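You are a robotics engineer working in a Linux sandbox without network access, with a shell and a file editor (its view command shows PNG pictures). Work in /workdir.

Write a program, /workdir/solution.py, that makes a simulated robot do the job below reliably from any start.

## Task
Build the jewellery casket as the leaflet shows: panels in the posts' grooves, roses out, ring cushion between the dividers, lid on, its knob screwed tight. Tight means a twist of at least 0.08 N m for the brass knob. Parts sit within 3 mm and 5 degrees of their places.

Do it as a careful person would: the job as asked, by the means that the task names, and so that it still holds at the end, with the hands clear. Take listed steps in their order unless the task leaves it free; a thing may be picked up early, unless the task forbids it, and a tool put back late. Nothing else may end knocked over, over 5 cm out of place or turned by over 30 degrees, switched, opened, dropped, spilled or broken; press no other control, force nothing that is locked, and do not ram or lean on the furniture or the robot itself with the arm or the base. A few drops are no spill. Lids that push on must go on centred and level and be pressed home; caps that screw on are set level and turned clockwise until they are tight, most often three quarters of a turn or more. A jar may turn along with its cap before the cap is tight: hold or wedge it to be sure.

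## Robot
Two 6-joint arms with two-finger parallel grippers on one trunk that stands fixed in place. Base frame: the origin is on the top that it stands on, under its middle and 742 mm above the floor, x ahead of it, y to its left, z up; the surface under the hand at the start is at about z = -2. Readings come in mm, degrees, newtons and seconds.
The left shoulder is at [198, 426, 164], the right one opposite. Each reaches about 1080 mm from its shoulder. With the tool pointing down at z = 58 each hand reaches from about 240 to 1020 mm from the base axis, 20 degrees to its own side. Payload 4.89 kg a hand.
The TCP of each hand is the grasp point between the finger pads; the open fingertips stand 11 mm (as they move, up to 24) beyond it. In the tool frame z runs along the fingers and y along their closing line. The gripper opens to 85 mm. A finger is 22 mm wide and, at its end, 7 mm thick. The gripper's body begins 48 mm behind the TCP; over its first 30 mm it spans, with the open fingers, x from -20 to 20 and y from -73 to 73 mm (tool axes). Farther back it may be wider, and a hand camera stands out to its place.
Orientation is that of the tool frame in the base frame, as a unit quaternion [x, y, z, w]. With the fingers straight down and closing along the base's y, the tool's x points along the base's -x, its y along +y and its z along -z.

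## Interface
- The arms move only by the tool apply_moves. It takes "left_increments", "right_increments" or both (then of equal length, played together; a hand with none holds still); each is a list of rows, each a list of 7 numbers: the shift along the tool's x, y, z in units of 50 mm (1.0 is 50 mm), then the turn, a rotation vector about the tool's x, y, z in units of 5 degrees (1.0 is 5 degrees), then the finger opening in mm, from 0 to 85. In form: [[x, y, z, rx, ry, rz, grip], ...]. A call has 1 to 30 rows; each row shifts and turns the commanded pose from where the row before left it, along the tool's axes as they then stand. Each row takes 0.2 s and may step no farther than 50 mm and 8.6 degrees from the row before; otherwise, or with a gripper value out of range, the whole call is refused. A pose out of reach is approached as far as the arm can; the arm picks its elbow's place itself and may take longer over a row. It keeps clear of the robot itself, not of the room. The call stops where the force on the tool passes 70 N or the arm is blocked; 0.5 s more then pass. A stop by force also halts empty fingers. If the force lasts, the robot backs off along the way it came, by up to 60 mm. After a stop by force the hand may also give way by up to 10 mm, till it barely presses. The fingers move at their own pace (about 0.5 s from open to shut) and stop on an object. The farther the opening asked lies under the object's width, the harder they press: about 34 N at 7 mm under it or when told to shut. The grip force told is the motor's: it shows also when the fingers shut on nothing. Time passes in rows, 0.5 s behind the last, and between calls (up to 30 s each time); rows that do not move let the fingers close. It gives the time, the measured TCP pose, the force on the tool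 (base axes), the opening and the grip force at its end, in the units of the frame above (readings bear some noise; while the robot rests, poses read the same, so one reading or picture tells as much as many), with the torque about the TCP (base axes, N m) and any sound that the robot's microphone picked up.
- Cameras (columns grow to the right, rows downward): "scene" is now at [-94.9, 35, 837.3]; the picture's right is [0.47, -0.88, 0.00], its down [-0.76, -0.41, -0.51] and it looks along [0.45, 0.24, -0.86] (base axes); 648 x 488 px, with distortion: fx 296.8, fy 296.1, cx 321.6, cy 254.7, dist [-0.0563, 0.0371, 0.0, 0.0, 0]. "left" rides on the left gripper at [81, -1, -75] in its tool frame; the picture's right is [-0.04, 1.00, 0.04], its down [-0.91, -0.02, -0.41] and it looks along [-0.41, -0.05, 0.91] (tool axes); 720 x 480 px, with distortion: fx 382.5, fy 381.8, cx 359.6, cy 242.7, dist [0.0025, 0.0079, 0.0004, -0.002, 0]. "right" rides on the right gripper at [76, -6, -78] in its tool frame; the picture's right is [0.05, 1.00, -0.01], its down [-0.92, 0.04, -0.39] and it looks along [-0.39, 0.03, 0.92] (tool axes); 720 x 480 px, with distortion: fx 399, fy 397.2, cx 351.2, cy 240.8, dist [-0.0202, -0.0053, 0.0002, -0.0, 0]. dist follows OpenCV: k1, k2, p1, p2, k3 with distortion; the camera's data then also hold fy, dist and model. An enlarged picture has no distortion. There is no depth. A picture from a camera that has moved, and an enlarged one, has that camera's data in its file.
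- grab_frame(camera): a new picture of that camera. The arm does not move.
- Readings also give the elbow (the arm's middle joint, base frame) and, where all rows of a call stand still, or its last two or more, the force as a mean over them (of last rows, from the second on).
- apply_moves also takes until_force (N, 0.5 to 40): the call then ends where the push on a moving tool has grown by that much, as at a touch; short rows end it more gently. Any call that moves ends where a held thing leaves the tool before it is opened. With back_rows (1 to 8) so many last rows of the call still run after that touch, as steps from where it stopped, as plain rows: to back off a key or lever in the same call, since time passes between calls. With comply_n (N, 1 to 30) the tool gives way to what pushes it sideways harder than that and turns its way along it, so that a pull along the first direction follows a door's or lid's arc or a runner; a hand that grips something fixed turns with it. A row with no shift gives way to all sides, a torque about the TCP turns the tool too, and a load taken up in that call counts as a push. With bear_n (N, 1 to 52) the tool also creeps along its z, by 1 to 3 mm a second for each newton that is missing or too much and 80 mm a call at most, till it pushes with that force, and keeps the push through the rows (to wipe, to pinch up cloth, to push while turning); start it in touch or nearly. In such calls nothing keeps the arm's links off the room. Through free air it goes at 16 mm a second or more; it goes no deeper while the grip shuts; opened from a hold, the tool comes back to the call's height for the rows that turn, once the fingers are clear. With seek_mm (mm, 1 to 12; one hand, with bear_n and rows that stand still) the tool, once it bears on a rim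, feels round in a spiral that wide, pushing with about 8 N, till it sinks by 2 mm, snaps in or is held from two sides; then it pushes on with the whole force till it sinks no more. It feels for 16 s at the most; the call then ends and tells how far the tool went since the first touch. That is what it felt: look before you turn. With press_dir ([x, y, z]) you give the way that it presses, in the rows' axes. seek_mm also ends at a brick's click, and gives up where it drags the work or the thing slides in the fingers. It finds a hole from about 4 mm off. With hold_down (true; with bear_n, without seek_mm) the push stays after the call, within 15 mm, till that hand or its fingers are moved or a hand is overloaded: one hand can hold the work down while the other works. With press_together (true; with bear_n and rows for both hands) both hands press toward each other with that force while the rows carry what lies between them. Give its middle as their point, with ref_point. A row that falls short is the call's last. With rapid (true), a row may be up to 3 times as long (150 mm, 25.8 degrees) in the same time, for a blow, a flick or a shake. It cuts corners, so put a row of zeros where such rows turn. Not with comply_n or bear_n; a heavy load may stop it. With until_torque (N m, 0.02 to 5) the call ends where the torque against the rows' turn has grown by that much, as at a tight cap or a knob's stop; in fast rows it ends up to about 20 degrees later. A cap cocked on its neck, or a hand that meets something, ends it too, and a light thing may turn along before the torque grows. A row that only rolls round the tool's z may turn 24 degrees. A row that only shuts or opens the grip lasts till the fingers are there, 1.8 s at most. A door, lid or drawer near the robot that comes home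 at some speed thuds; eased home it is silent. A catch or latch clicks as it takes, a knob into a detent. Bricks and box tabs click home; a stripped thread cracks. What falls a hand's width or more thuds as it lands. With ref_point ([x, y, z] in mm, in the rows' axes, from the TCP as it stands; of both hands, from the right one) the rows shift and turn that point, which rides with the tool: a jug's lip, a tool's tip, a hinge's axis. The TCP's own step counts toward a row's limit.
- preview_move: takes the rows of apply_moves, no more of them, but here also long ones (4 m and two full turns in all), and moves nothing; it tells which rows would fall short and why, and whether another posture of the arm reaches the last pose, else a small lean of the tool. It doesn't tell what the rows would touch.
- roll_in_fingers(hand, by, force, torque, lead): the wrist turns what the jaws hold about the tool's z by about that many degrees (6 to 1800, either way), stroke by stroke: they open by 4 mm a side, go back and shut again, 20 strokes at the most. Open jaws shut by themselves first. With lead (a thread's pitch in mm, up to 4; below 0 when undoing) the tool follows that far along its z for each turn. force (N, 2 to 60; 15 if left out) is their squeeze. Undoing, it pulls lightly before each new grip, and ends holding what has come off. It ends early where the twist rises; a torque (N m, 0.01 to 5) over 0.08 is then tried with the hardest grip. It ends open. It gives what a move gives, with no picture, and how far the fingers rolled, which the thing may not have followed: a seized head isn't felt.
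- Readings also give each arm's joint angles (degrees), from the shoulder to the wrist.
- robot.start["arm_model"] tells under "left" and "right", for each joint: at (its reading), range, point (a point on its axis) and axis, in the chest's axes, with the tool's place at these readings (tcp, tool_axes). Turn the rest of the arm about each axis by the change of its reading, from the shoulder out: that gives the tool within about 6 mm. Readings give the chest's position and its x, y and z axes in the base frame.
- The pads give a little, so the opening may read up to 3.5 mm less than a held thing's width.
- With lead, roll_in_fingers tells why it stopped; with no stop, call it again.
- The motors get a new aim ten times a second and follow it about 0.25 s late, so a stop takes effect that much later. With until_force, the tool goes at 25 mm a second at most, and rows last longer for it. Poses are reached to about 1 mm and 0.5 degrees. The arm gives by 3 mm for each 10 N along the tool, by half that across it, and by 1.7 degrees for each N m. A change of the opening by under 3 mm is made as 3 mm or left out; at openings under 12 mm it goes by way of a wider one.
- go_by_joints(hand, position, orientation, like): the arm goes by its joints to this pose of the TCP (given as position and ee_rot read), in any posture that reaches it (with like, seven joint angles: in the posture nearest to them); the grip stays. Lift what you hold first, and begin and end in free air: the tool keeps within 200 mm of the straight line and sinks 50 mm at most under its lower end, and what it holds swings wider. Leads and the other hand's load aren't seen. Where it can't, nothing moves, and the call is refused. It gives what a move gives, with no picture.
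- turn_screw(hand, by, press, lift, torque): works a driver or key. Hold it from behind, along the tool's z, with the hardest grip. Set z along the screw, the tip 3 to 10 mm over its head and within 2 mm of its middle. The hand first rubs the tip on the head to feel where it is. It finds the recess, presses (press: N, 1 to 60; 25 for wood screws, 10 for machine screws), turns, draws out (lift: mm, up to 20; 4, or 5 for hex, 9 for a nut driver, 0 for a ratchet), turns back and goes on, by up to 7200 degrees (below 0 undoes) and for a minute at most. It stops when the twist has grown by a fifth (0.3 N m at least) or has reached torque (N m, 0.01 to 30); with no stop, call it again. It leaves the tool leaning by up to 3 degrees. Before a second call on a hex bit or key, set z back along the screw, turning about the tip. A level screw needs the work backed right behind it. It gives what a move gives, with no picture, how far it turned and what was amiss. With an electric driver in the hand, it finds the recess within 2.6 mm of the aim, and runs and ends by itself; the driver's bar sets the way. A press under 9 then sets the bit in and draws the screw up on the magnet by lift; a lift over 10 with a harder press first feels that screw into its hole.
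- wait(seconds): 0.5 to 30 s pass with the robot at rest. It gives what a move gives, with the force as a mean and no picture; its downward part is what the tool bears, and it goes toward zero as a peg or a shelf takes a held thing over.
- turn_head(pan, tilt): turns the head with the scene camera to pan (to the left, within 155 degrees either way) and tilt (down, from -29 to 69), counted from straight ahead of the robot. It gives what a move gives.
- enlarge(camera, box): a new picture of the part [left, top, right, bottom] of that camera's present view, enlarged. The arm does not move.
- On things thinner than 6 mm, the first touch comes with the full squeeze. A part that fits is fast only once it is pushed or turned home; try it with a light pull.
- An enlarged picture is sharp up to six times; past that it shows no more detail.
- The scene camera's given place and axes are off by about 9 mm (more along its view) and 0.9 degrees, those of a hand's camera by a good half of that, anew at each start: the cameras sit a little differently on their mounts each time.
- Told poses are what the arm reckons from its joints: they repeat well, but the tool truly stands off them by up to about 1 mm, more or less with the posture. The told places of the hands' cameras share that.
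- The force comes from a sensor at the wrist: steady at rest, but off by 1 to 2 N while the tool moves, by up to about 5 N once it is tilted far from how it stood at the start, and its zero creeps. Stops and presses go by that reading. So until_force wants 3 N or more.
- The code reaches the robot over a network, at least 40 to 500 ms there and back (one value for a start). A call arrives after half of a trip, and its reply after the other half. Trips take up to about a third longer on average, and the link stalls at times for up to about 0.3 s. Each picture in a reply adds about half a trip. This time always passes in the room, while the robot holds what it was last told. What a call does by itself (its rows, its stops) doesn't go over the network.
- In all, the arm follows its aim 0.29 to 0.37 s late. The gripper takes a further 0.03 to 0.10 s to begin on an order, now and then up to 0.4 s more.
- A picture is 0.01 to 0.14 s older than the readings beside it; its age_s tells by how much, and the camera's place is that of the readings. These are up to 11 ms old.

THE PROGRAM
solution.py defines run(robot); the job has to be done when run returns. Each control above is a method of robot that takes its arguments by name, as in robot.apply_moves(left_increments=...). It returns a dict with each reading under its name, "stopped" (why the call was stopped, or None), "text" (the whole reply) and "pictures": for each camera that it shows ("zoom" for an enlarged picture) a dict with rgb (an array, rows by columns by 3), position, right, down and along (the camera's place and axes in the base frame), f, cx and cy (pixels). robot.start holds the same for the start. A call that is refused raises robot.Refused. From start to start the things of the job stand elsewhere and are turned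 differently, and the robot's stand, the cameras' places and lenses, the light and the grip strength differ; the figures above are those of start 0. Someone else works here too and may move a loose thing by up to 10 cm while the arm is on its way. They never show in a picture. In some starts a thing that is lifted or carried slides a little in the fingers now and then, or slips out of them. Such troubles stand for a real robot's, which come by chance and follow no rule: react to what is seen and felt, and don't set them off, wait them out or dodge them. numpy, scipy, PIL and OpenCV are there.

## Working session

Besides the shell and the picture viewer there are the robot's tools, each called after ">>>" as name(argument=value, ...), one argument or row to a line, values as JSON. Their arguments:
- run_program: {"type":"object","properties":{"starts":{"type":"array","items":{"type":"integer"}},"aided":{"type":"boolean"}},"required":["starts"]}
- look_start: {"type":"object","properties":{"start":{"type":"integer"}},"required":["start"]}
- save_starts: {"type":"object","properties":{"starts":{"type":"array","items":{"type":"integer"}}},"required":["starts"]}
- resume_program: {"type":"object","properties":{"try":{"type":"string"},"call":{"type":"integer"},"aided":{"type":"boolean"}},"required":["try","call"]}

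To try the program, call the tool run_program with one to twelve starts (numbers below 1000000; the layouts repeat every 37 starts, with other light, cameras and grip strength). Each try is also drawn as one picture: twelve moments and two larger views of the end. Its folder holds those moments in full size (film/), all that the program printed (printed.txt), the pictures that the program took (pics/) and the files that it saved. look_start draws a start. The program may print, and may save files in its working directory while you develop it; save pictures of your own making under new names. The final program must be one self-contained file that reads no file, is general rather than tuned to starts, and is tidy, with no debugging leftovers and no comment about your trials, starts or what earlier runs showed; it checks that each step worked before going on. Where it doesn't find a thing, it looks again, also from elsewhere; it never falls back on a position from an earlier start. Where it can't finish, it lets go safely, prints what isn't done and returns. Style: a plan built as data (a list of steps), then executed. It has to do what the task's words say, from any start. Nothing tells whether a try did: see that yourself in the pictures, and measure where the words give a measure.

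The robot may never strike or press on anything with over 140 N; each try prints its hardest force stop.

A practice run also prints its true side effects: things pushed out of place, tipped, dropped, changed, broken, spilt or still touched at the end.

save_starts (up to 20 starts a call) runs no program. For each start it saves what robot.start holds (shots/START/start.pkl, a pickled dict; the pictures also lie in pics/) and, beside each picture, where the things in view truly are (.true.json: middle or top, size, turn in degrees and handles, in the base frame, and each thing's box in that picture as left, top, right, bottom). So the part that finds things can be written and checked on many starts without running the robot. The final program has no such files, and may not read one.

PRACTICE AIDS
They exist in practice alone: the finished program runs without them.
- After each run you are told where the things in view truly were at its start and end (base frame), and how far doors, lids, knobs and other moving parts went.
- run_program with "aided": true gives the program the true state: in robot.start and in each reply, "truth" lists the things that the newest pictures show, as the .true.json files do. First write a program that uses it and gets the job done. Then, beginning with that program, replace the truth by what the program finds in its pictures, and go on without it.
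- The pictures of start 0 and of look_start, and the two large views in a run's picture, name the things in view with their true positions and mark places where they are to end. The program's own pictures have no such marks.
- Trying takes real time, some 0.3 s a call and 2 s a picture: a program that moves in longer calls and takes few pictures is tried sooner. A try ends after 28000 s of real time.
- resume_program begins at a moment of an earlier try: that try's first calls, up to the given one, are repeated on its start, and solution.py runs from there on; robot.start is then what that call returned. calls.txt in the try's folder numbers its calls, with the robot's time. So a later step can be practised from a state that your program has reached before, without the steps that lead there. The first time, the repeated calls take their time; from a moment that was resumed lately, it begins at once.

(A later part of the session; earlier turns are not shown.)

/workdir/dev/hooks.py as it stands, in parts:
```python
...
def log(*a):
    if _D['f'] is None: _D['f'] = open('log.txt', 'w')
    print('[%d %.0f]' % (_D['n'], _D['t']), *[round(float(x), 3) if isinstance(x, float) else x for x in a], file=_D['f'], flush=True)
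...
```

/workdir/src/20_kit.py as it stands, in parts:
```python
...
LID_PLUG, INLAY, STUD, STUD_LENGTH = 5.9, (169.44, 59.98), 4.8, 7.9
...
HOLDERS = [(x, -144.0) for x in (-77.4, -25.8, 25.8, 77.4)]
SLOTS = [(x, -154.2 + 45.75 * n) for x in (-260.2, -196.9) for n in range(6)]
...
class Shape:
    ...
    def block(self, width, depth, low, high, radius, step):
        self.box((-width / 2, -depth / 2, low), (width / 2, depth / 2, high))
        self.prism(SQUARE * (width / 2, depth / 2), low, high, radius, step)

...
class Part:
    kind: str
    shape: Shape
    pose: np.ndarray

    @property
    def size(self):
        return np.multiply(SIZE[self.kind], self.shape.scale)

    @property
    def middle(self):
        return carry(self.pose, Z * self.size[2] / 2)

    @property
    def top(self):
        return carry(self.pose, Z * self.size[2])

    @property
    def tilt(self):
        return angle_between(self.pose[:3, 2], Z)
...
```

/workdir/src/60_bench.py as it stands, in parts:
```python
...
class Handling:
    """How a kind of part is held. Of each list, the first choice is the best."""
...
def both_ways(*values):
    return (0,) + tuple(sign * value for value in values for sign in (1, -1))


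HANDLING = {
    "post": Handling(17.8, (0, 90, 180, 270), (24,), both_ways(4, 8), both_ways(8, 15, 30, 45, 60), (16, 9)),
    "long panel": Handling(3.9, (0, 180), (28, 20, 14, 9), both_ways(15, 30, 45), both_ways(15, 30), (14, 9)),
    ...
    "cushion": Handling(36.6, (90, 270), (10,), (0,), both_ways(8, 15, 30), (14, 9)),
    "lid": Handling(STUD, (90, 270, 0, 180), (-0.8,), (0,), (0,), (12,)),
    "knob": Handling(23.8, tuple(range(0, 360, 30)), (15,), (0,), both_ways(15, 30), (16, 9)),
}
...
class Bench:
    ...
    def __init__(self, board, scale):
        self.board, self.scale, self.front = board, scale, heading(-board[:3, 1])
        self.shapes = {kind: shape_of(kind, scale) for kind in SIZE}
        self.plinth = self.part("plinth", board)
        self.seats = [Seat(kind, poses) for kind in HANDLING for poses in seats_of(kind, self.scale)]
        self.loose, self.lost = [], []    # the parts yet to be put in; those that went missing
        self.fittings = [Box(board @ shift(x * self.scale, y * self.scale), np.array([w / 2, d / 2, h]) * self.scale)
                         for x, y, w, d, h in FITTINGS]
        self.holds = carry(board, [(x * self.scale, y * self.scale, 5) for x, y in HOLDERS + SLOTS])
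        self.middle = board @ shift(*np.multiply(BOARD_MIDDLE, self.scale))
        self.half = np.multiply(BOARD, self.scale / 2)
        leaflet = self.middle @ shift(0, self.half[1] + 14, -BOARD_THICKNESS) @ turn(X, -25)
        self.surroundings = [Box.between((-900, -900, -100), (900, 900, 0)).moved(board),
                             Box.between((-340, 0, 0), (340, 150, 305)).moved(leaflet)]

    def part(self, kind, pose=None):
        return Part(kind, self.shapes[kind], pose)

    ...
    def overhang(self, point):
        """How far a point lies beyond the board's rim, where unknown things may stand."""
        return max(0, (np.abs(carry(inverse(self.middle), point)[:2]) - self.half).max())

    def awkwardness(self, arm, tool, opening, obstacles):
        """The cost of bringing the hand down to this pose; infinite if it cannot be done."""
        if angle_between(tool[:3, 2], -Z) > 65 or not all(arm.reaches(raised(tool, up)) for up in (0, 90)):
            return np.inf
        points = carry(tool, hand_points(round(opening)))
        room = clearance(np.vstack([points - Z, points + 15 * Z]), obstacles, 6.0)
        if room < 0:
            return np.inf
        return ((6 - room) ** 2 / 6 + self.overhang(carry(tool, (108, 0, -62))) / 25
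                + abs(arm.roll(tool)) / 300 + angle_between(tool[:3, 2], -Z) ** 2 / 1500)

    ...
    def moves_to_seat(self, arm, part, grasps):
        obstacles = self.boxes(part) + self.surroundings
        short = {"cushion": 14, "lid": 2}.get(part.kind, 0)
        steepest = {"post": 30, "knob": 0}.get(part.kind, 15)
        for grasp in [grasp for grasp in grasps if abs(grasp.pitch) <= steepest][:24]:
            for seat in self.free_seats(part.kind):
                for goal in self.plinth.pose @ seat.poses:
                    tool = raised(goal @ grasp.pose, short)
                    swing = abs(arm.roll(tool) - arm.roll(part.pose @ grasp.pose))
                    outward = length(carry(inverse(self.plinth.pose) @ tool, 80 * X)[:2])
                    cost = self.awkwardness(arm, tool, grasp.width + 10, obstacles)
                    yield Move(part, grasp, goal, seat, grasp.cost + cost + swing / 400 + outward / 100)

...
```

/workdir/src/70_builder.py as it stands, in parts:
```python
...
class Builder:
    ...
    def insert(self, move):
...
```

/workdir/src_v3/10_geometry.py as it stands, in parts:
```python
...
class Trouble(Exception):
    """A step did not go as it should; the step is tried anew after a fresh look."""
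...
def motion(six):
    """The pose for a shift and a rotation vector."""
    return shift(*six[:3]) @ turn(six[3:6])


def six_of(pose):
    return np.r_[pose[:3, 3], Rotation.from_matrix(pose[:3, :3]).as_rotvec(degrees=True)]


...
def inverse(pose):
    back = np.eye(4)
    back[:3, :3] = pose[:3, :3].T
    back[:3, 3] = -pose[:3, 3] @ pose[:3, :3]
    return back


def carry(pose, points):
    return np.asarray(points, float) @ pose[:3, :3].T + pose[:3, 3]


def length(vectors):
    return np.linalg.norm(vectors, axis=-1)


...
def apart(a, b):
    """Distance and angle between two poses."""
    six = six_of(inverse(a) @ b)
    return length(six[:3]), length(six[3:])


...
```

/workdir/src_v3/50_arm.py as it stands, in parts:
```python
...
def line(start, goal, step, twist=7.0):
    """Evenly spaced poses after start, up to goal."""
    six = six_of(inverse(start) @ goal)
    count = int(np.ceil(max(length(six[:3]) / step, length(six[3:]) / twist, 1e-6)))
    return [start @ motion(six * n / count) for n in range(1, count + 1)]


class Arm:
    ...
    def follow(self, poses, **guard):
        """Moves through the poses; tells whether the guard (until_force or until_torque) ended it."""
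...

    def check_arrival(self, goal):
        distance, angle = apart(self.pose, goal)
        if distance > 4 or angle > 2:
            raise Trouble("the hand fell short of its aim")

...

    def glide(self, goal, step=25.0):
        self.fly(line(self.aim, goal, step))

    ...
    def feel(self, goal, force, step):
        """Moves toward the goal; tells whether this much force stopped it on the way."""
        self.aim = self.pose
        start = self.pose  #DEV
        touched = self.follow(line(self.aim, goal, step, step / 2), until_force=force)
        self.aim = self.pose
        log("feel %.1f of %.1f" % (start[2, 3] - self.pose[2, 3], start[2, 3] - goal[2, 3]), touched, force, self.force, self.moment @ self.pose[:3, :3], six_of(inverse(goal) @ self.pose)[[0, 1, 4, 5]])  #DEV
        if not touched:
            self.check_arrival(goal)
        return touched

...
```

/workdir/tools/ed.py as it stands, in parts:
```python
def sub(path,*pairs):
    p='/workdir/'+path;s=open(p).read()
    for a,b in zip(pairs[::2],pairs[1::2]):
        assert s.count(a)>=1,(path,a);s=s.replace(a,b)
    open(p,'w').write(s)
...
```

```bash
cd /workdir && cat dev/common.py dev/fall.py tools/ed.py tools/lg.sh tools/tr.sh; ls; ls runs 2>/dev/null | tail -30
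```

```text
import sys,glob,pickle,types,json,time
sys.path.insert(0,'/workdir/dev')
import numpy as np,cv2
np.set_printoptions(suppress=True,precision=2,linewidth=170)
S=types.ModuleType('sol');sys.modules['sol']=S
for f in sorted(glob.glob('/workdir/src/[0-9]*.py')): exec(compile(open(f).read(),f,'exec'),S.__dict__)
def draw(view,parts,others=(),crop=None,zoom=1,fing=False,gamma=.8):
    im=(255*(view.rgb[:,:,::-1]/255.)**gamma).astype(np.uint8)
    o=np.zeros(2)
    if crop is not None:
        px=view.project(np.vstack([p.hull().corners() for p in parts]));c=(px.min(0)+px.max(0))/2;h=max((px.max(0)-px.min(0)).max()/2*1.25,20)
        zoom=crop/(2*h);o=c-h;im=cv2.warpAffine(im,np.array([[zoom,0,-o[0]*zoom],[0,zoom,-o[1]*zoom]]),(crop,crop),flags=cv2.INTER_CUBIC)
    else: im=cv2.warpAffine(im,np.array([[zoom,0,0],[0,zoom,0.]]),(int(720*zoom),int(480*zoom)),flags=cv2.INTER_CUBIC)
    for p in parts:
        oth=list(others)+[b for q in parts if q is not p for b in q.boxes()]
        pts=S.outline(p,view,oth)[0]
        for q in (view.project(pts)-o)*zoom: cv2.circle(im,tuple(np.round(q*16).astype(int).tolist()),8,(0,255,0),-1,cv2.LINE_AA,4)
    if fing:
        for b in view.fingers(): cv2.polylines(im,[cv2.convexHull(np.round((view.project(b.corners())-o)*zoom).astype(np.int32))],True,(0,255,255),1)
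    return im
def tile(ims,n,out='/workdir/view/a.png'):
    h=max(i.shape[0] for i in ims);w=max(i.shape[1] for i in ims)
    ims=[np.pad(i if i.ndim==3 else np.dstack([i]*3),((0,h-i.shape[0]),(0,w-i.shape[1]),(0,0))) for i in ims]
    while len(ims)%n: ims.append(ims[0]*0)
    im=np.vstack([np.hstack(ims[i:i+n]) for i in range(0,len(ims),n)]);z=min(1,1700/im.shape[1]);cv2.imwrite(out,cv2.resize(im,None,fx=z,fy=z,interpolation=cv2.INTER_AREA))
NAMES={'corner post':'post','long rose panel':'long panel','short rose panel':'short panel','divider':'divider','ring cushion':'cushion','casket lid':'lid','brass knob':'knob','casket plinth':'plinth'}
def loadall(path):
    out=[];f=open(path,'rb')
    while True:
        try: out.append(pickle.load(f))
        except EOFError: return out
class Run:
    def __init__(s,name):
        s.dir='/workdir/runs/'+name;s.rec={r[0]:r for r in loadall(s.dir+'/rec.pkl')}
        s.files=dict(zip([n for n,r in s.rec.items() if r[1] in('grab_frame','enlarge') and isinstance(r[3],dict)][::-1],sorted(glob.glob(s.dir+'/pics/*.png'),key=lambda f:-int(f.split('/')[-1].split('_')[0]))))
        try: s.fits=loadall(s.dir+'/fits.pkl')
        except FileNotFoundError: s.fits=[]
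    def picture(s,n,cam):
        p=dict(s.rec[n][3]['pictures'][cam]);p['rgb']=cv2.imread(s.files[n])[:,:,::-1].copy();return p
    def case(s,f):
        lens=S.Lens(f['mount'],f['corr'])
        return (S.Part(f['kind'],S.shape_of(f['kind'],f['scale']),f['pose']),[S.View(s.picture(*i),lens,o) for i,o in f['views']],[S.Box(b[:16].reshape(4,4).astype(float),b[16:].astype(float)) for b in f['others']])
S.log=print;S.P=lambda T:'(%.1f %.1f %.1f yaw %.1f tilt %.1f)' % (*T[:3, 3], S.heading(T[:3, 0]), S.angle_between(T[:3, 2], S.Z))
def states(R): return loadall(R.dir+'/state.pkl')
def bench_of(st):
    B=S.Bench(st['board'],st['scale']);B.plinth.pose=st['plinth'];B.loose=[B.part(k,p) for k,p in st['loose']]
    for seat,p in zip(B.seats,st['seats']): seat.part=None if p is None else B.part(seat.kind,p)
    return B
def survey_of(name,which=-1):
    """bench and views of a survey"""
    R=Run(name);sts=states(R);sv=[s for s in sts if s.get('views')]
    if sv: st=sv[which];ids=st['views']
    else:
        ends=[int(l[1:].split()[0]) for l in open(R.dir+'/log.txt') if '] survey [' in l];n=ends[which]
        st=next(s for s in sts if s['n']>=n);ids=[((k,'left'),0.) for k in sorted(R.files) if k<=n][-15:]
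    lens=S.Lens(*st['arm'][:2])
    return R,bench_of(st),[S.View(R.picture(*i),lens,o) for i,o in ids]
from common import *
CASES=[('015_start17',-1),('015_start23',-1),('015_start24',-1),('015_start25',-1),('015_start27',-1),('015_start7',-1),('013_start11',-1),('013_start20',-1),('013_start28',-1),('017_start17',1),('017_start21',2),('017_start29',-1),('017_start31',4)]
def load(i):
    R,B,views=survey_of(*CASES[i]);L=S.log;S.log=lambda *a:None
    for p in list(B.loose):
        f=S.fit_edges(p,S.nearest(views,p.middle),B.boxes(p),S.ANY_WAY,(2.5,1.2,.6))
        if f.score<.55: B.loose.remove(p)
    S.log=L;return B,views
def sub(path,*pairs):
    p='/workdir/'+path;s=open(p).read()
    for a,b in zip(pairs[::2],pairs[1::2]):
        assert s.count(a)>=1,(path,a);s=s.replace(a,b)
    open(p,'w').write(s)
def block(path,start,end,new):
    """replace from the line containing start up to (not incl.) end"""
    p='/workdir/'+path;s=open(p).read();i=s.index(start);j=s.index(end,i+1) if end else len(s)
    open(p,'w').write(s[:i]+new+s[j:])
#!/bin/bash
# lg.sh RUN [from-pattern] [n]
grep -v "grooves \[np\|inlay\|standing\|rose \[" /workdir/runs/$1/log.txt | cut -c1-${W:-160} | sed -n "/${2:-STEP 0}/,\$p" | head -${3:-60}
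#!/bin/bash
# tr.sh RUN pattern [before] [after]
grep -m1 -B${3:-14} -A${4:-0} "$2" /workdir/runs/$1/log.txt | grep -v "grooves \[np\|inlay\|standing\|rose \[\|opened" | cut -c1-${W:-150}
dev
pics
runs
shots
solution.py
src
src_v1
src_v2
src_v3
start0
tools
view
013_start16
013_start17
013_start18
013_start19
013_start20
013_start21
013_start22
013_start28
013_start36
015_start17
015_start23
015_start24
015_start25
015_start27
015_start7
016_start10
016_start15
016_start17
017_start10
017_start12
017_start15
017_start17
017_start21
017_start29
017_start30
017_start31
017_start32
017_start33
017_start34
017_start35
```

```bash
cd /workdir && tools/tr.sh 017_start32 "rocked" 10 22; echo; tools/tr.sh 017_start30 "rocked" 8 14; echo; tools/tr.sh 017_start17 "rocked" 8 24
```

```text
[100 106] ==== STEP 2 post
[108 106] MOVE post (272.4 366.9 2.6 yaw -123.4 tilt 0.1) pitch 0 cost 0.7 (408.6 383.2 6.9 yaw -132.1 tilt 0.0) True
[116 124] measure plinth 0.87 0.73 [0.06 0.35 0.02 0.   0.   0.11] (394.1 290.9 1.7 yaw -132.0 tilt 0.0)
[116 124] fitting 0.0 0.0 0.0 [0. 0. 0. 0. 0. 0. 0. 0.]
[124 133] measure post 0.90 0.88 [-0.49 -0.35  0.16  0.04  0.09  0.57] (272.4 367.5 1.9 yaw -122.8 tilt 0.1)
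[124 133] measure post 0.93 0.93 [-0.11 -0.07  0.   -0.01  0.04  0.26] (272.4 367.6 1.9 yaw -122.5 tilt 0.1)
[126 136] settle 1 0.41 [ 0.24 -0.15 -0.05 -0.12 -0.18 -0.17]
[127 140] feel 32.4 of 32.1 False 4.0 [-0.1  0.   0.2] [ 0.01 -0.01 -0.02] [-0.06 -0.07 -0.18 -0.17]
[128 141] gripped 17.6 [-0.7  0.6  0.9] [-0.01  0.01  0.35 -0.12 -0.18 -0.01]
[129 142] feel -0.1 of -16.0 True 5.0 [-0.4  0.   0.4] [ 0.02 -0.02  0.05] [ 0.09 -0.03  0.    0.  ]
[130 146] rocked -15.5 [-4.   0.   1.9]
[131 150] rocked -15.5 [-4.3  0.1  1.4]
[132 153] rocked -15.7 [-3.5 -0.3  0.6]
[133 157] rocked -15.9 [-2.3  0.7  0.7]
[134 160] rocked -16.4 [-4.1 -0.3  1.5]
[135 164] rocked -17.2 [-4.7 -0.1  4.4]
[136 167] rocked -17.8 [-5.  -0.2  4. ]
[137 171] rocked -18.8 [-7.1  3.1  7.4]
[138 174] rocked -19.7 [-6.2  2.6  7.8]
[139 178] rocked -20.8 [-3.7  3.4  6.9]
[140 182] rocked -22.2 [-6.2  3.7 10.1]
[141 185] rocked -23.8 [-7.6  3.4 10.7]
[142 189] rocked -25.3 [-6.9  3.7 10.2]
[143 192] rocked -27.1 [-5.4  4.  10.4]
[145 197] TROUBLE the hand fell short of its aim
[145 197] ==== PLAN 3 find the parts
[147 202] TROUBLE the hand fell short of its aim
[147 202] ==== PLAN 3 find the parts
[149 204] TROUBLE the hand fell short of its aim
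[149 204] ==== PLAN 3 find the parts
[151 206] TROUBLE the hand fell short of its aim
[151 206] ==== PLAN 3 find the parts

[180 196] measure plinth 0.80 0.60 [-0.05  0.16 -0.03 -0.   -0.01  0.27] (440.6 299.2 -0.3 yaw -130.6 tilt 0.0)
[180 196] fitting -0.0 -0.0 0.0 [-0. -0. -0. -0. -0. -0. -0. -0.]
[188 204] measure post 0.95 0.94 [-0.38  0.04  0.17 -0.04  0.01  0.08] (349.7 411.9 -0.1 yaw 129.9 tilt 0.0)
[188 204] measure post 0.95 0.95 [-0.04 -0.06  0.01 -0.03  0.06 -0.2 ] (349.8 411.9 -0.1 yaw 129.7 tilt 0.1)
[190 208] settle 1 0.55 [ 0.07 -0.38  0.35 -0.03 -0.04 -0.03]
[191 211] feel 30.7 of 31.7 False 4.0 [0.6 0.3 0. ] [-0.03  0.1  -0.  ] [-0.3  -0.56 -0.04 -0.03]
[192 213] gripped 17.6 [-0.7  2.   0.1] [-0.34 -0.2  -1.05 -0.24 -0.12 -0.03]
[193 214] feel -2.5 of -16.0 True 5.0 [-0.3  0.7  0.3] [ 0.01  0.13 -0.07] [-0.15  0.19  0.08 -0.11]
[194 218] rocked -10.7 [-1.1  1.5 -0.8]
[195 222] rocked -7.5 [-0.1  2.3 -0.5]
[196 225] rocked -4.5 [ 0.2 -0.5 -0.3]
[197 229] rocked -1.7 [0.4 0.2 0. ]
[197 229] TROUBLE the post was wedged and has to be gripped anew
[199 233] feel -35.4 of -35.0 False 6.0 [ 0.   0.4 -1.1] [ 0.04  0.05 -0.  ] [0.21 0.05 0.   0.  ]
[205 237] measure post 0.88 0.88 [-0.07 -0.3   0.04  0.01 -0.17  0.15] (499.7 438.5 24.4 yaw 109.3 tilt 0.1)
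[205 237] hold [ 0.03 -0.26  1.01 -0.17  0.13 -0.15] loose 0.90 [ 0.54 -0.2   0.48 -0.16 -0.13 -0.21]
[206 240] feel 18.9 of 18.4 False 4.0 [ 0.6  0.  -0.3] [-0.04  0.1  -0.  ] [0.13 0.43 0.15 0.34]
[207 243] feel 6.4 of 13.5 True 5.0 [-0.5  0.1  0.1] [ 0.02 -0.03 -0.01] [-0.42  0.12  0.15 -0.13]
[209 247] ==== PLAN 3 find the parts
[254 283] ==== STEP 4 survey
[254 283] recheck lid True 0.90 [-0.04  0.07 -0.35 -0.43  0.02  0.01]
[254 283] recheck cushion True 0.71 [-0.33 -0.18 -0.59 -0.37  1.93 -0.2 ]

[391 486] measure post 0.87 0.84 [ 0.96 -0.17  0.   -0.07 -0.03 -0.22] (580.0 329.1 4.3 yaw 137.2 tilt 0.2)
[391 486] fitting 0.258 0.381 0.945 [ 0.06  0.44  0.47  0.06  1.57 -0.81 -0.81  1.57]
[399 496] measure long panel 0.74 0.56 [-0.11  1.05  0.03  0.17  0.05  0.17] (682.4 400.5 -1.2 yaw -145.6 tilt 0.2)
[399 496] measure long panel 0.75 0.75 [-0.04 -0.69 -0.   -0.25 -0.   -0.1 ] (682.0 401.1 -1.2 yaw -145.7 tilt 0.1)
[401 499] settle 1 0.58 [ 0.27 -0.3   0.04  0.   -0.1  -0.16]
[402 502] feel 32.5 of 32.0 False 4.0 [-0.1  0.3  0.1] [ 0.06  0.02 -0.02] [ 0.49 -0.63 -0.02 -0.16]
[403 504] gripped 4.1 [-0.5  1.1  0.8] [ 0.44 -0.55  0.34 -0.14 -0.02 -0.16]
[404 505] feel -0.1 of -16.0 True 5.0 [-0.4  0.6  0.3] [0.08 0.03 0.02] [ 0.04  0.08 -0.08 -0.  ]
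[405 509] rocked -14.2 [-2.6  1.2 -2.3]
[406 512] rocked -12.7 [-0.9 -0.2 -2.8]
[407 516] rocked -11.0 [-1.6  0.5 -2.5]
[408 520] rocked -9.3 [-0.8  1.3 -3.3]
[409 523] rocked -7.8 [-1.9  0.8 -2.9]
[410 526] rocked -6.1 [ 0.4  0.1 -3.6]
[411 530] rocked -4.7 [-0.4  0.  -3.6]
[412 534] rocked -2.7 [-3.6 -0.4 -3.3]
[413 537] rocked -1.1 [-1.2  1.4 -3.1]
[413 537] TROUBLE the long panel was wedged and has to be gripped anew
[415 540] feel -0.3 of -72.0 True 6.0 [ 0.3  0.  -1.8] [ 0.01  0.18 -0.32] [ 0.1  -0.29 -0.07 -0.  ]
[417 544] ==== PLAN 3 find the parts
[462 583] ==== STEP 8 survey
[462 583] recheck lid True 0.90 [ 0.19 -0.22 -0.32 -0.21 -0.11  0.08]
[462 583] recheck cushion True 0.65 [-0.19 -0.32 -0.78  0.25  1.33 -0.19]
[462 583] recheck long panel True 0.24 [ 2.46 -1.9   3.39 -2.33 -2.34  3.78]
[462 583] recheck short panel True 0.69 [ 0.1   0.21 -0.87  0.29 -0.29 -0.01]
[462 583] recheck divider True 0.71 [-0.2  -0.22  0.12  0.16  0.13  0.05]
[462 583] recheck divider True 0.60 [-0.34 -0.07 -1.39  0.89  0.64 -0.1 ]
[462 583] recheck knob True 0.69 [ 0.67 -0.17 -0.57 -0.53 -0.87  0.04]
[462 583] recheck post False 0.65 [-0.38  2.5   0.06 -0.1   0.66 -1.24]
[462 583] recheck post False 0.66 [-0.28 -0.03 -0.45  0.58 -0.11  0.62]
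[462 583] recheck post False 0.65 [ 0.52  0.44 -0.03  0.25 -0.96  1.8 ]
[462 583] recheck post False 0.58 [ 0.26 -0.59  0.51 -0.99 -0.25  0.04]
```

```bash
cd /workdir && tools/tr.sh 017_start29 "TROUBLE" 22 6; tools/tr.sh 017_start21 "TROUBLE" 16 3;  cat dev/x_drop.py
```

```text
[732 938] hold [-0.15  0.28  1.03 -0.06 -0.53 -0.01] loose 0.91 [-0.14  0.27  1.03 -0.07 -0.55 -0.01]
[735 943] drops [(np.float64(0.91), np.float64(-0.0)), (np.float64(0.91), np.float64(-0.0)), (np.float64(0.58), np.float64(-5.8)), (np.float64(0.77), 
[735 943] measure lid 0.91 0.91 [-0. -0.  0.  0. -0. -0.] (400.4 284.8 89.8 yaw -129.4 tilt 0.3)
[735 943] hold [-0.13  0.25  1.03 -0.06 -0.58 -0.01] loose 0.91 [-0.13  0.25  1.03 -0.06 -0.58 -0.01]
[736 945] settle 1 0.84 [ 0.15  0.02 -0.89  0.06 -0.24  0.21]
[737 949] feel 7.6 of 6.6 False 2.5 [ 0.1 -0.5 -1.3] [-0.05  0.06 -0.02] [0.25 0.18 0.13 0.21]
[737 949] PECK [0. 0.] [0. 0.] False [-0.38 -0.35 -4.2 ]
[738 951] feel 1.9 of 5.4 True 5.0 [-0.3 -0.4  0.3] [-0.09 -0.   -0.  ] [ 0.08  0.22  0.13 -0.26]
[738 951] home? left -0.46 4.5
[748 960] measure lid 0.81 0.71 [-0.18 -0.28 -0.25 -0.35  0.18  0.4 ] (400.0 284.8 59.0 yaw -129.1 tilt 0.4)
[748 960] INSPECT lid [-0.67 -0.32 -0.25 -0.35  0.18  0.42]
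[748 960] ==== PLAN 10 start the knob on its stud
[748 960] ==== STEP 14 knob
[757 960] MOVE knob (138.4 124.8 0.5 yaw -134.7 tilt 0.5) pitch 0 cost 1.1 (399.9 284.1 72.6 yaw -69.5 tilt 0.0) True
[763 968] measure lid 0.83 0.81 [-0.15 -0.24 -0.07 -0.04 -0.25 -0.14] (399.9 285.1 58.9 yaw -129.2 tilt 0.4)
[763 968] fitting -0.788 0.519 0.282 [-0.84 -0.84 -0.73 -0.73  0.57  0.46  0.46  0.57]
[771 976] measure knob 0.60 0.38 [-0.91  0.03  0.1  -0.   -0.   -0.65] (139.0 125.4 0.2 yaw -135.4 tilt 0.0)
[771 976] measure knob 0.83 0.83 [ 0.51  0.58  0.07 -0.01  0.01  0.  ] (139.1 124.7 0.3 yaw -135.4 tilt 0.0)
[773 980] settle 1 0.11 [ 0.07 -0.04  0.33  0.07  0.08  0.32]
[774 983] feel 31.0 of 31.7 False 4.0 [ 0.2 -0.5  0. ] [-0.01  0.05 -0.  ] [ 0.14 -0.33  0.15 -0.19]
[775 984] gripped 14.0 [ 0.4 -0.2  0.2] [ 0.24 -0.31 -0.67 -0.03 -0.43 -0.19]
[775 984] TROUBLE the fingers did not close on the knob
[777 988] ==== PLAN 3 find the parts
[822 1025] ==== STEP 15 survey
[822 1025] recheck knob True 0.05 [ 2.76  0.39  3.97 -1.18  5.13  0.  ]
[822 1025] recheck lid False 0.93 [-0.13  0.09 -0.13  0.49  0.02  0.07]
[545 820] measure long panel 0.89 0.89 [ 0.43 -0.06  0.01 -0.02 -0.01 -0.18] (332.4 273.3 19.6 yaw 46.1 tilt 0.3)
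[545 820] measure long panel 0.87 0.84 [ 0.24  0.14  0.05 -0.02 -0.02  0.14] (402.7 206.0 19.9 yaw -133.7 tilt 0.1)
[545 820] fitting -0.466 -0.0 0.0 [-0.21 -0.72 -0.71 -0.21  0.   -0.   -0.    0.  ]
[553 830] measure divider 0.84 0.82 [-0.09 -0.07  0.3  -0.02  0.03  0.05] (411.2 494.4 3.7 yaw -133.9 tilt 0.0)
[553 830] measure divider 0.92 0.92 [ 0.28 -0.11 -0.    0.07 -0.02 -0.03] (410.9 494.3 3.7 yaw -133.9 tilt 0.0)
[556 836] settle 2 0.41 [ 0.29 -0.01 -0.22  0.1  -0.05  0.21]
[557 840] feel 32.9 of 32.2 False 4.0 [-0.2  0.4  0.8] [ 0.08  0.07 -0.01] [-0.28 -0.02 -0.01 -0.3 ]
[558 841] gripped 3.6 [-0.3  0.   1.6] [-0.2  -0.09  0.48 -0.08  0.37 -0.3 ]
[559 844] feel -16.2 of -16.0 False 5.0 [ 0.1 -0.2  0.3] [-0.01  0.01  0.04] [0.14 0.   0.   0.  ]
[561 844] measure divider 0.83 0.83 [ 3.12  0.68 -0.    0.    0.   -0.  ] (409.1 491.6 19.8 yaw -133.6 tilt 0.1)
[561 844] hold [ 3.32 -0.68 -0.45  0.   -0.37  0.  ] loose 0.93 [ 2.34 -0.46  4.11  0.27 -0.94  0.07]
[567 859] settle 4 0.82 [-0.38  0.12  0.45  0.06  0.11  0.15]
[568 862] feel 7.5 of 42.6 True 3.0 [-0.1  0.5  1.8] [ 0.08 -0.13  0.  ] [ 0.04  0.61 -0.04  0.15]
[569 863] feel 0.0 of 35.1 True 3.5 [0.3 0.2 1.6] [ 0.05 -0.06  0.  ] [-0.38  0.6  -0.04  0.15]
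[570 865] feel -0.1 of 35.1 True 4.5 [-0.1  0.6  1.7] [ 0.01 -0.13 -0.  ] [ 0.34  0.05 -0.11  0.04]
[571 866] feel 0.1 of 35.2 True 6.0 [0.2 0.2 2.4] [ 0.02 -0.09  0.01] [-0.52  0.32 -0.04  0.15]
[571 866] TROUBLE the divider jams on its way down
[573 874] feel -64.5 of -64.0 False 6.0 [0.  0.8 0.1] [ 0.09 -0.1   0.01] [-0.41 -0.57  0.    0.  ]
[579 881] measure divider 0.72 0.72 [-0.19  0.06 -0.   -0.01  0.   -0.  ] (541.3 476.7 29.9 yaw 166.2 tilt 0.5)
[579 881] hold [ 3.13 -0.74 -0.45 -0.01 -0.37  0.  ] loose 0.93 [ 5.82 -1.49 -6.28 -1.25 -2.57  0.03]

def _drop(b, kind, degrees):
    arm, bench = b.arm, b.bench
    if kind in _D: return
    _D[kind] = 1
    rng = np.random.default_rng(int(bench.board[0, 3] * 10) + len(kind))
    parts = [p for p in bench.loose if p.kind == kind]; part = parts[rng.integers(len(parts))]
    b.pick(Move(part, bench.picks(arm, part)[0], None, None, 0))
    arm.rise(14)
    axis = part.pose[:3, 0] * rng.choice((-1, 1)) if kind in BOARDS else turn(Z, rng.uniform(0, 360))[:3, 0]
    c = part.at(arm.pose @ b.hold).middle
    arm.feel(shift(*c) @ turn(axis, degrees) @ shift(*-c) @ arm.pose, 5, 6)
    arm.grip(b.grasp.width + 14); b.let_go()
PLAN[4:] = [('drop', _drop, k, d) for k, d in (('knob', 25), ('post', 20), ('long panel', 16), ('divider', 20))] + [('s', Builder.survey), ('drop', _drop, 'short panel', 16), ('s', Builder.survey), ('w', Builder.withdraw)]
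```

```bash
cd /workdir && cat > /tmp/e1.py <<'EOF'
import sys; sys.path.insert(0,'/workdir/tools')
from ed import sub, block
block('src/50_arm.py','    def check_arrival','    def glide','''    def is_at(self, goal):
        distance, angle = apart(self.pose, goal)
        return distance < 4 and angle < 2

    def fly(self, poses):
        """Moves through free air and comes to rest."""
        goal = poses[-1]
        for _ in range(2):
            self.follow(poses + [goal] * 2)
            if self.is_at(goal):
                self.aim = goal @ motion(six_of(inverse(goal) @ self.pose) / 2)
                return
            log("SHORT", six_of(inverse(goal) @ self.pose))  #DEV
            self.aim, poses = self.pose, line(self.pose, goal, 15.0)
        raise Trouble("the hand fell short of its aim")

''')
sub('src/50_arm.py','''        if not touched:
            self.check_arrival(goal)
''','''        if not touched and not self.is_at(goal):
            raise Trouble("the hand fell short of its aim")
''')
sub('src/60_bench.py',
 '''(24,), both_ways(4, 8), both_ways(8, 15, 30, 45, 60), (16, 9)),''','''(24,), both_ways(4, 8, 10), both_ways(8, 15, 30, 45, 60, 75), (16, 9)),''',
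 '''"lid": Handling(STUD, (90, 270, 0, 180), (-0.8,)''','''"lid": Handling(STUD, ALL_ROUND, (-0.8,)''',
 '''Handling(23.8, tuple(range(0, 360, 30)), (15,), (0,), both_ways(15, 30), (16, 9))''','''Handling(23.8, ALL_ROUND, (15, 19), both_ways(6), both_ways(15, 30, 45, 60), (16, 9))''',
 '''HANDLING = {''','''ALL_ROUND = tuple(range(0, 360, 30))
HANDLING = {''',
 '''-Z) > 65 or''','''-Z) > 78 or''',
 '''        return ((6 - room) ** 2 / 6 + self.overhang(carry(tool, (108, 0, -62))) / 25
''','''        camera = carry(tool, (108, 0, -62))
        cramped = max(0, 270 - length((camera - arm.shoulder)[:2]))
        return ((6 - room) ** 2 / 6 + self.overhang(camera) / 25 + cramped / 40
''',
 '''        steepest = {"post": 30, "knob": 0}.get(part.kind, 15)
''','''        steepest = -1 if part.fallen else {"post": 30, "knob": 0}.get(part.kind, 15)
''',
 '''        self.holds = carry(board, [(x * self.scale, y * self.scale, 5) for x, y in HOLDERS + SLOTS])
''','')
sub('src/20_kit.py','''    @property
    def body(self):''','''    @property
    def fallen(self):
        """Whether it has to be stood up before it can be put in; the lid may be taken as it leans."""
        return self.tilt > 8 and self.kind != "lid"

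    @property
    def body(self):''')
EOF
python /tmp/e1.py; grep -n "holds" src/*.py; grep -h "MOVE lid" runs/017_*/log.txt | cut -c1-200; grep -h -A12 "MOVE lid" runs/017_start12/log.txt | cut -c1-170 | tail -5
```

```text
src/70_builder.py:435:        """Puts down what the hand still holds, and lifts the hand clear."""
[729 980] MOVE lid (300.0 64.8 7.1 yaw 42.2 tilt 0.0) pitch 0 cost 1.0 (424.1 224.2 55.8 yaw 45.5 tilt 0.0) True
[704 966] MOVE lid (291.9 66.2 14.9 yaw -136.6 tilt 0.1) pitch 0 cost 1.1 (443.4 238.7 66.0 yaw -137.4 tilt 0.0) True
[786 1182] MOVE lid (232.1 79.2 12.1 yaw -51.2 tilt 0.2) pitch 0 cost 1.2 (367.6 240.1 61.2 yaw 46.0 tilt 0.0) True
[712 912] MOVE lid (272.2 115.3 9.7 yaw -131.3 tilt 0.2) pitch 0 cost 1.0 (399.9 284.1 59.3 yaw -129.5 tilt 0.0) True
[786 977] MOVE lid (315.0 108.7 9.2 yaw -130.9 tilt 0.2) pitch 0 cost 1.1 (441.5 299.6 60.9 yaw -130.6 tilt 0.0) True
[924 1116] MOVE lid (293.5 99.8 8.6 yaw -130.1 tilt 0.1) pitch 0 cost 1.1 (417.3 292.0 60.0 yaw -131.7 tilt 0.0) True
[700 969] MOVE lid (327.1 150.3 9.7 yaw -133.3 tilt 0.2) pitch 0 cost 1.1 (465.8 324.6 61.4 yaw -133.8 tilt 0.0) True
[698 976] MOVE lid (292.6 74.9 18.2 yaw 28.7 tilt 0.2) pitch 0 cost 1.1 (437.1 242.4 70.2 yaw 40.3 tilt 0.0) True
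[745 998] settle 1 0.79 [-0.5   0.25 -0.04  0.07  0.24  0.15]
[746 1002] feel 32.1 of 32.0 False 4.0 [-1.5  0.5 -0.4] [-0.1 -0.2  0. ] [ 0.22  0.36 -0.17 -0.31]
[747 1003] gripped 4.4 [-0.7 -0.1  0.8] [ 0.28  0.14 -0.04 -0.26 -0.24 -0.31]
[748 1006] feel -16.0 of -16.0 False 5.0 [-0.7  0.7 -0.8] [-0.01 -0.13  0.02] [-0.22 -0.06  0.05  0.  ]
[749 1006] measure lid 0.91 0.91 [-0.01 -0.71  0.36 -0.32  0.06 -0.08] (300.4 64.6 22.9 yaw 42.3 tilt 0.2)
```

```bash
cd /workdir && for r in 21 31; do tools/tr.sh 017_start$r "STOPPED" 10 3; done; grep -h "hold \[" runs/01[37]_*/log.txt | wc -l; grep -h -B1 "hold \[" runs/01[37]_*/log.txt | grep -A1 "measure \(lid\|cushion\)" | grep hold | cut -c1-170 | head -50
```

```text
[792 1192] measure long panel 0.93 0.91 [ 0.85  0.04  0.   -0.01  0.01 -0.11] (402.9 205.7 19.8 yaw -133.8 tilt 0.1)
[792 1192] fitting 0.234 -0.472 0.154 [ 0.29 -0.36  0.88  0.12  0.01 -0.29 -1.   -0.61]
[800 1202] measure lid 0.96 0.96 [-0.46 -0.06 -0.16 -0.28  0.16 -0.02] (231.8 79.5 12.0 yaw -51.2 tilt 0.2)
[800 1202] measure lid 0.97 0.97 [ 0.05 -0.02 -0.02  0.15 -0.05 -0.  ] (231.8 79.5 11.9 yaw -51.2 tilt 0.1)
[802 1206] settle 1 0.89 [-0.62  0.07  0.15 -0.14 -0.09 -0.07]
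[803 1210] feel 31.5 of 31.9 False 4.0 [0.3 0.3 0.3] [ 0.04 -0.03 -0.01] [ 0.93 -0.1   0.07 -0.07]
[804 1212] gripped 4.4 [0.4 1.  0.6] [ 0.99 -0.18 -0.35  0.21  0.12 -0.07]
[805 1215] feel -16.6 of -16.0 False 5.0 [ 0.6  0.1 -0.5] [0.09 0.02 0.01] [ 0.58  0.08  0.05 -0.  ]
[806 1215] measure lid 0.97 0.97 [-0.31 -0.06  0.1   0.2   0.2   0.03] (231.3 79.8 28.2 yaw -51.2 tilt 0.1)
[806 1215] hold [-0.82 -0.19  0.26 -0.2   0.08 -0.03] loose 0.98 [-0.73 -0.15  0.07 -0.1  -0.11 -0.01]
[808 1220] STOPPED stopped in row 19 (left hand): the held thing left the tool; the commanded pose is now the measured one
[808 1220] TROUBLE the arm stopped: stopped in row 19 (left hand): the held thing left the tool; the commanded pose is now the measured one
[811 1226] ==== PLAN 3 find the parts
[443 538] measure post 0.97 0.97 [-0.18 -0.47  0.    0.04 -0.    0.55] (432.2 384.1 4.7 yaw -131.7 tilt 0.1)
[443 538] fitting 0.254 -0.283 0.247 [ 0.44  0.04  0.04  0.49 -0.09 -0.48 -0.48 -0.09]
[451 548] measure short panel 0.92 0.87 [-0.11  0.28 -0.07  0.21  0.02  0.06] (555.5 470.4 -1.0 yaw 15.6 tilt 0.2)
[451 548] measure short panel 0.90 0.90 [-0.05  0.08  0.01  0.13 -0.02  0.07] (555.5 470.5 -1.0 yaw 15.7 tilt 0.3)
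[454 553] settle 2 0.71 [-0.5   0.05 -0.3   0.08  0.19 -0.19]
[455 556] feel 32.4 of 32.3 False 4.0 [-0.9 -0.2  0.9] [ 0.03 -0.13 -0.  ] [-0.56  0.65 -0.29 -0.19]
[456 558] gripped 4.0 [-0.9 -0.3  1. ] [-0.56  0.65  0.2  -0.08 -0.29 -0.19]
[457 561] feel -16.4 of -16.0 False 5.0 [-0.7  0.3  0.1] [ 0.08 -0.08  0.02] [ 0.34 -0.11  0.    0.  ]
[459 561] measure short panel 0.90 0.90 [ 0.43  0.12 -0.   -0.   -0.    0.  ] (555.4 471.6 15.4 yaw 15.9 tilt 0.4)
[459 561] hold [ 0.14  0.12 -0.21  0.    0.29 -0.  ] loose 0.94 [-1.46 -0.13  4.64 -0.07  0.66  0.  ]
[461 563] STOPPED stopped in row 8 (left hand): the held thing left the tool; the commanded pose is now the measured one
[461 563] SOUND heard: thud
[461 563] TROUBLE the arm stopped: stopped in row 8 (left hand): the held thing left the tool; the commanded pose is now the measured one
520
[636 852] hold [-0.71  0.27  1.01  0.01 -0.53  0.08] loose 0.83 [-0.73  0.11  0.47 -0.29 -0.05 -0.  ]
[641 862] hold [-0.8   0.17  0.47 -0.07  0.21  0.04] loose 0.85 [-0.88  0.04  0.34 -0.4   0.46  0.03]
[683 921] hold [ 1.01 -0.01  0.51 -0.25 -0.07  0.1 ] loose 0.92 [ 1.06  0.01  0.42 -0.23 -0.07  0.12]
[686 926] hold [ 1.01  0.05  0.46 -0.19 -0.07  0.15] loose 0.86 [ 1.02  0.06  0.46 -0.18 -0.07  0.16]
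[738 983] hold [-0.09  0.09 -0.25  0.14 -0.01 -0.25] loose 0.84 [-0.05  0.15 -0.13  0.35 -0.18 -0.25]
[742 990] hold [-0.32  0.08  0.01  0.41  0.3  -0.06] loose 0.90 [-0.35  0.16 -0.01  0.62  0.35 -0.05]
[785 1055] hold [ 0.07  0.05  0.14  0.39  0.45 -0.09] loose 0.95 [ 0.11  0.03  0.05  0.37  0.49 -0.1 ]
[788 1060] hold [ 0.11 -0.15  0.1   0.23  0.39 -0.17] loose 0.93 [ 0.11 -0.15  0.1   0.23  0.39 -0.17]
[770 928] hold [-0.43  0.12 -0.29 -0.09 -0.62  0.02] loose 0.87 [-0.37  0.1  -0.68 -0.13 -0.45  0.02]
[774 934] hold [-0.41  0.04 -0.99 -0.26 -0.06 -0.11] loose 0.88 [-0.44 -0.01 -1.05 -0.36  0.03 -0.11]
[819 1002] hold [-0.14  0.03 -0.42  0.01  0.13  0.12] loose 0.92 [-0.18  0.03 -0.33  0.    0.09  0.12]
[822 1007] hold [-0.16  0.02 -0.33  0.03  0.07  0.14] loose 0.91 [-0.16  0.02 -0.33  0.03  0.07  0.13]
[651 896] hold [ 0.01  0.13 -0.57  0.    0.25  0.19] loose 0.84 [-0.01  0.12 -0.25  0.02 -0.03  0.16]
[655 902] hold [-0.03  0.33 -0.66  0.27  0.26  0.02] loose 0.83 [-0.03  0.39 -0.66  0.43  0.27  0.03]
[698 967] hold [ 0.26  0.28 -0.21  0.23 -0.58 -0.05] loose 0.94 [ 0.25  0.32 -0.18  0.25 -0.62 -0.04]
[701 972] hold [ 0.23  0.27 -0.17  0.23 -0.59 -0.05] loose 0.94 [ 0.23  0.27 -0.17  0.23 -0.59 -0.05]
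[644 806] hold [ 0.01  0.09 -0.77 -0.13  0.3   0.06] loose 0.87 [ 0.01 -0.01 -0.7  -0.42  0.23  0.05]
[648 811] hold [ 0.04  0.01 -0.79 -0.26  0.29  0.09] loose 0.86 [ 0.04 -0.02 -0.79 -0.34  0.29  0.08]
[690 872] hold [ 0.08  0.13  1.26 -0.04 -0.15  0.02] loose 0.94 [ 0.08  0.13  1.28 -0.04 -0.16  0.02]
[693 877] hold [ 0.07  0.05  1.3  -0.07 -0.18 -0.01] loose 0.92 [ 0.07  0.05  1.31 -0.07 -0.18 -0.01]
[818 1206] hold [-0.12 -0.31  0.19 -0.13 -0.24  0.06] loose 0.88 [-0.02 -0.37 -0.   -0.23 -0.33  0.06]
[822 1213] hold [-0.23 -0.3  -0.08 -0.13  0.24  0.08] loose 0.88 [-0.26 -0.33 -0.12 -0.21  0.33  0.07]
[867 1283] hold [ 0.43 -0.21 -0.67 -0.03  0.19  0.26] loose 0.98 [ 0.47 -0.19 -0.77  0.01  0.09  0.27]
[871 1292] hold [ 0.44 -0.32 -0.68 -0.21  0.15  0.26] loose 0.96 [ 0.44 -0.32 -0.68 -0.21  0.15  0.26]
[669 818] hold [-0.63 -0.01  0.95  0.02  0.36 -0.14] loose 0.86 [-0.65 -0.01  1.12  0.03  0.26 -0.14]
[673 825] hold [-0.75  0.1   0.68  0.28  0.58 -0.22] loose 0.85 [-0.78  0.18  0.66  0.5   0.65 -0.21]
[716 883] hold [ 0.87 -0.17  0.6  -0.28 -0.73  0.03] loose 0.92 [ 0.83 -0.22  0.7  -0.32 -0.81  0.01]
[720 891] hold [ 0.84 -0.11  0.67 -0.17 -0.79  0.09] loose 0.90 [ 0.84 -0.11  0.67 -0.17 -0.79  0.09]
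[650 935] hold [ 0.15  0.34  0.17 -0.03  0.55  0.  ] loose 0.88 [ 0.22  0.78  0.77  1.23  0.16 -0.03]
[654 942] hold [ 0.23  0.43  0.39  0.3   0.26 -0.07] loose 0.84 [ 0.24  0.58  0.4   0.76  0.23 -0.05]
[697 1006] hold [ 0.16  0.38 -1.09 -0.16  0.17  0.19] loose 0.97 [ 0.2   0.38 -1.18 -0.17  0.15  0.19]
[701 1015] hold [ 0.18  0.25 -1.15 -0.18  0.1   0.15] loose 0.98 [ 0.18  0.26 -1.16 -0.18  0.11  0.15]
[700 935] hold [-0.8   0.3  -0.09  0.04 -0.2   0.07] loose 0.82 [-0.84  0.16 -0.69 -0.17  0.38  0.03]
[705 946] hold [-0.94  0.13 -0.63 -0.06  0.63  0.07] loose 0.89 [-1.02  0.01 -0.82 -0.31  0.94  0.05]
[749 1006] hold [-0.77  0.03 -0.32  0.06 -0.09  0.08] loose 0.92 [-0.68  0.19 -0.5   0.18 -0.05  0.16]
[752 1011] hold [-0.74  0.12 -0.44  0.13 -0.1   0.14] loose 0.88 [-0.74  0.12 -0.44  0.13 -0.1   0.14]
[675 922] hold [-0.24  0.02 -0.1   0.13 -0.39  0.  ] loose 0.84 [-0.2   0.13 -0.32  0.32 -0.29  0.  ]
[679 929] hold [-0.45  0.   -0.02  0.25  0.08  0.14] loose 0.90 [-0.48  0.04 -0.08  0.34  0.18  0.14]
[724 995] hold [ 0.56 -0.18  0.24 -0.18 -0.43  0.05] loose 0.95 [ 0.57 -0.2   0.24 -0.2  -0.44  0.04]
[727 1000] hold [ 0.54 -0.31  0.31 -0.23 -0.52 -0.02] loose 0.93 [ 0.54 -0.31  0.32 -0.23 -0.52 -0.02]
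[755 1135] hold [ 0.44 -0.2  -0.26 -0.05 -0.54 -0.06] loose 0.89 [ 0.46 -0.24 -0.19 -0.16 -0.62 -0.07]
[759 1142] hold [ 0.25 -0.17 -0.15  0.04 -0.07 -0.04] loose 0.89 [ 0.22 -0.15 -0.2   0.09  0.01 -0.04]
[806 1215] hold [-0.82 -0.19  0.26 -0.2   0.08 -0.03] loose 0.98 [-0.73 -0.15  0.07 -0.1  -0.11 -0.01]
[683 870] hold [-0.45  0.49 -0.2   0.09  0.27 -0.07] loose 0.86 [-0.5   0.57  0.05  0.29  0.11 -0.06]
[687 877] hold [-0.43  0.19 -0.16 -0.07  0.26  0.1 ] loose 0.77 [-0.14  0.61 -0.28  1.1  -0.33  0.2 ]
[732 938] hold [-0.15  0.28  1.03 -0.06 -0.53 -0.01] loose 0.91 [-0.14  0.27  1.03 -0.07 -0.55 -0.01]
[735 943] hold [-0.13  0.25  1.03 -0.06 -0.58 -0.01] loose 0.91 [-0.13  0.25  1.03 -0.06 -0.58 -0.01]
[758 937] hold [-0.39 -0.3   0.64 -0.32  0.22  0.07] loose 0.84 [-0.25 -0.84  1.44 -1.77 -0.61 -0.21]
[762 943] hold [-0.77 -0.36  1.36 -0.68  0.64  0.  ] loose 0.82 [-0.81 -0.5   1.32 -1.09  0.73 -0.02]
[806 1002] hold [-0.05 -0.48 -0.35  0.03  0.24  0.06] loose 0.96 [-0.04 -0.57 -0.39 -0.01  0.29  0.04]
```

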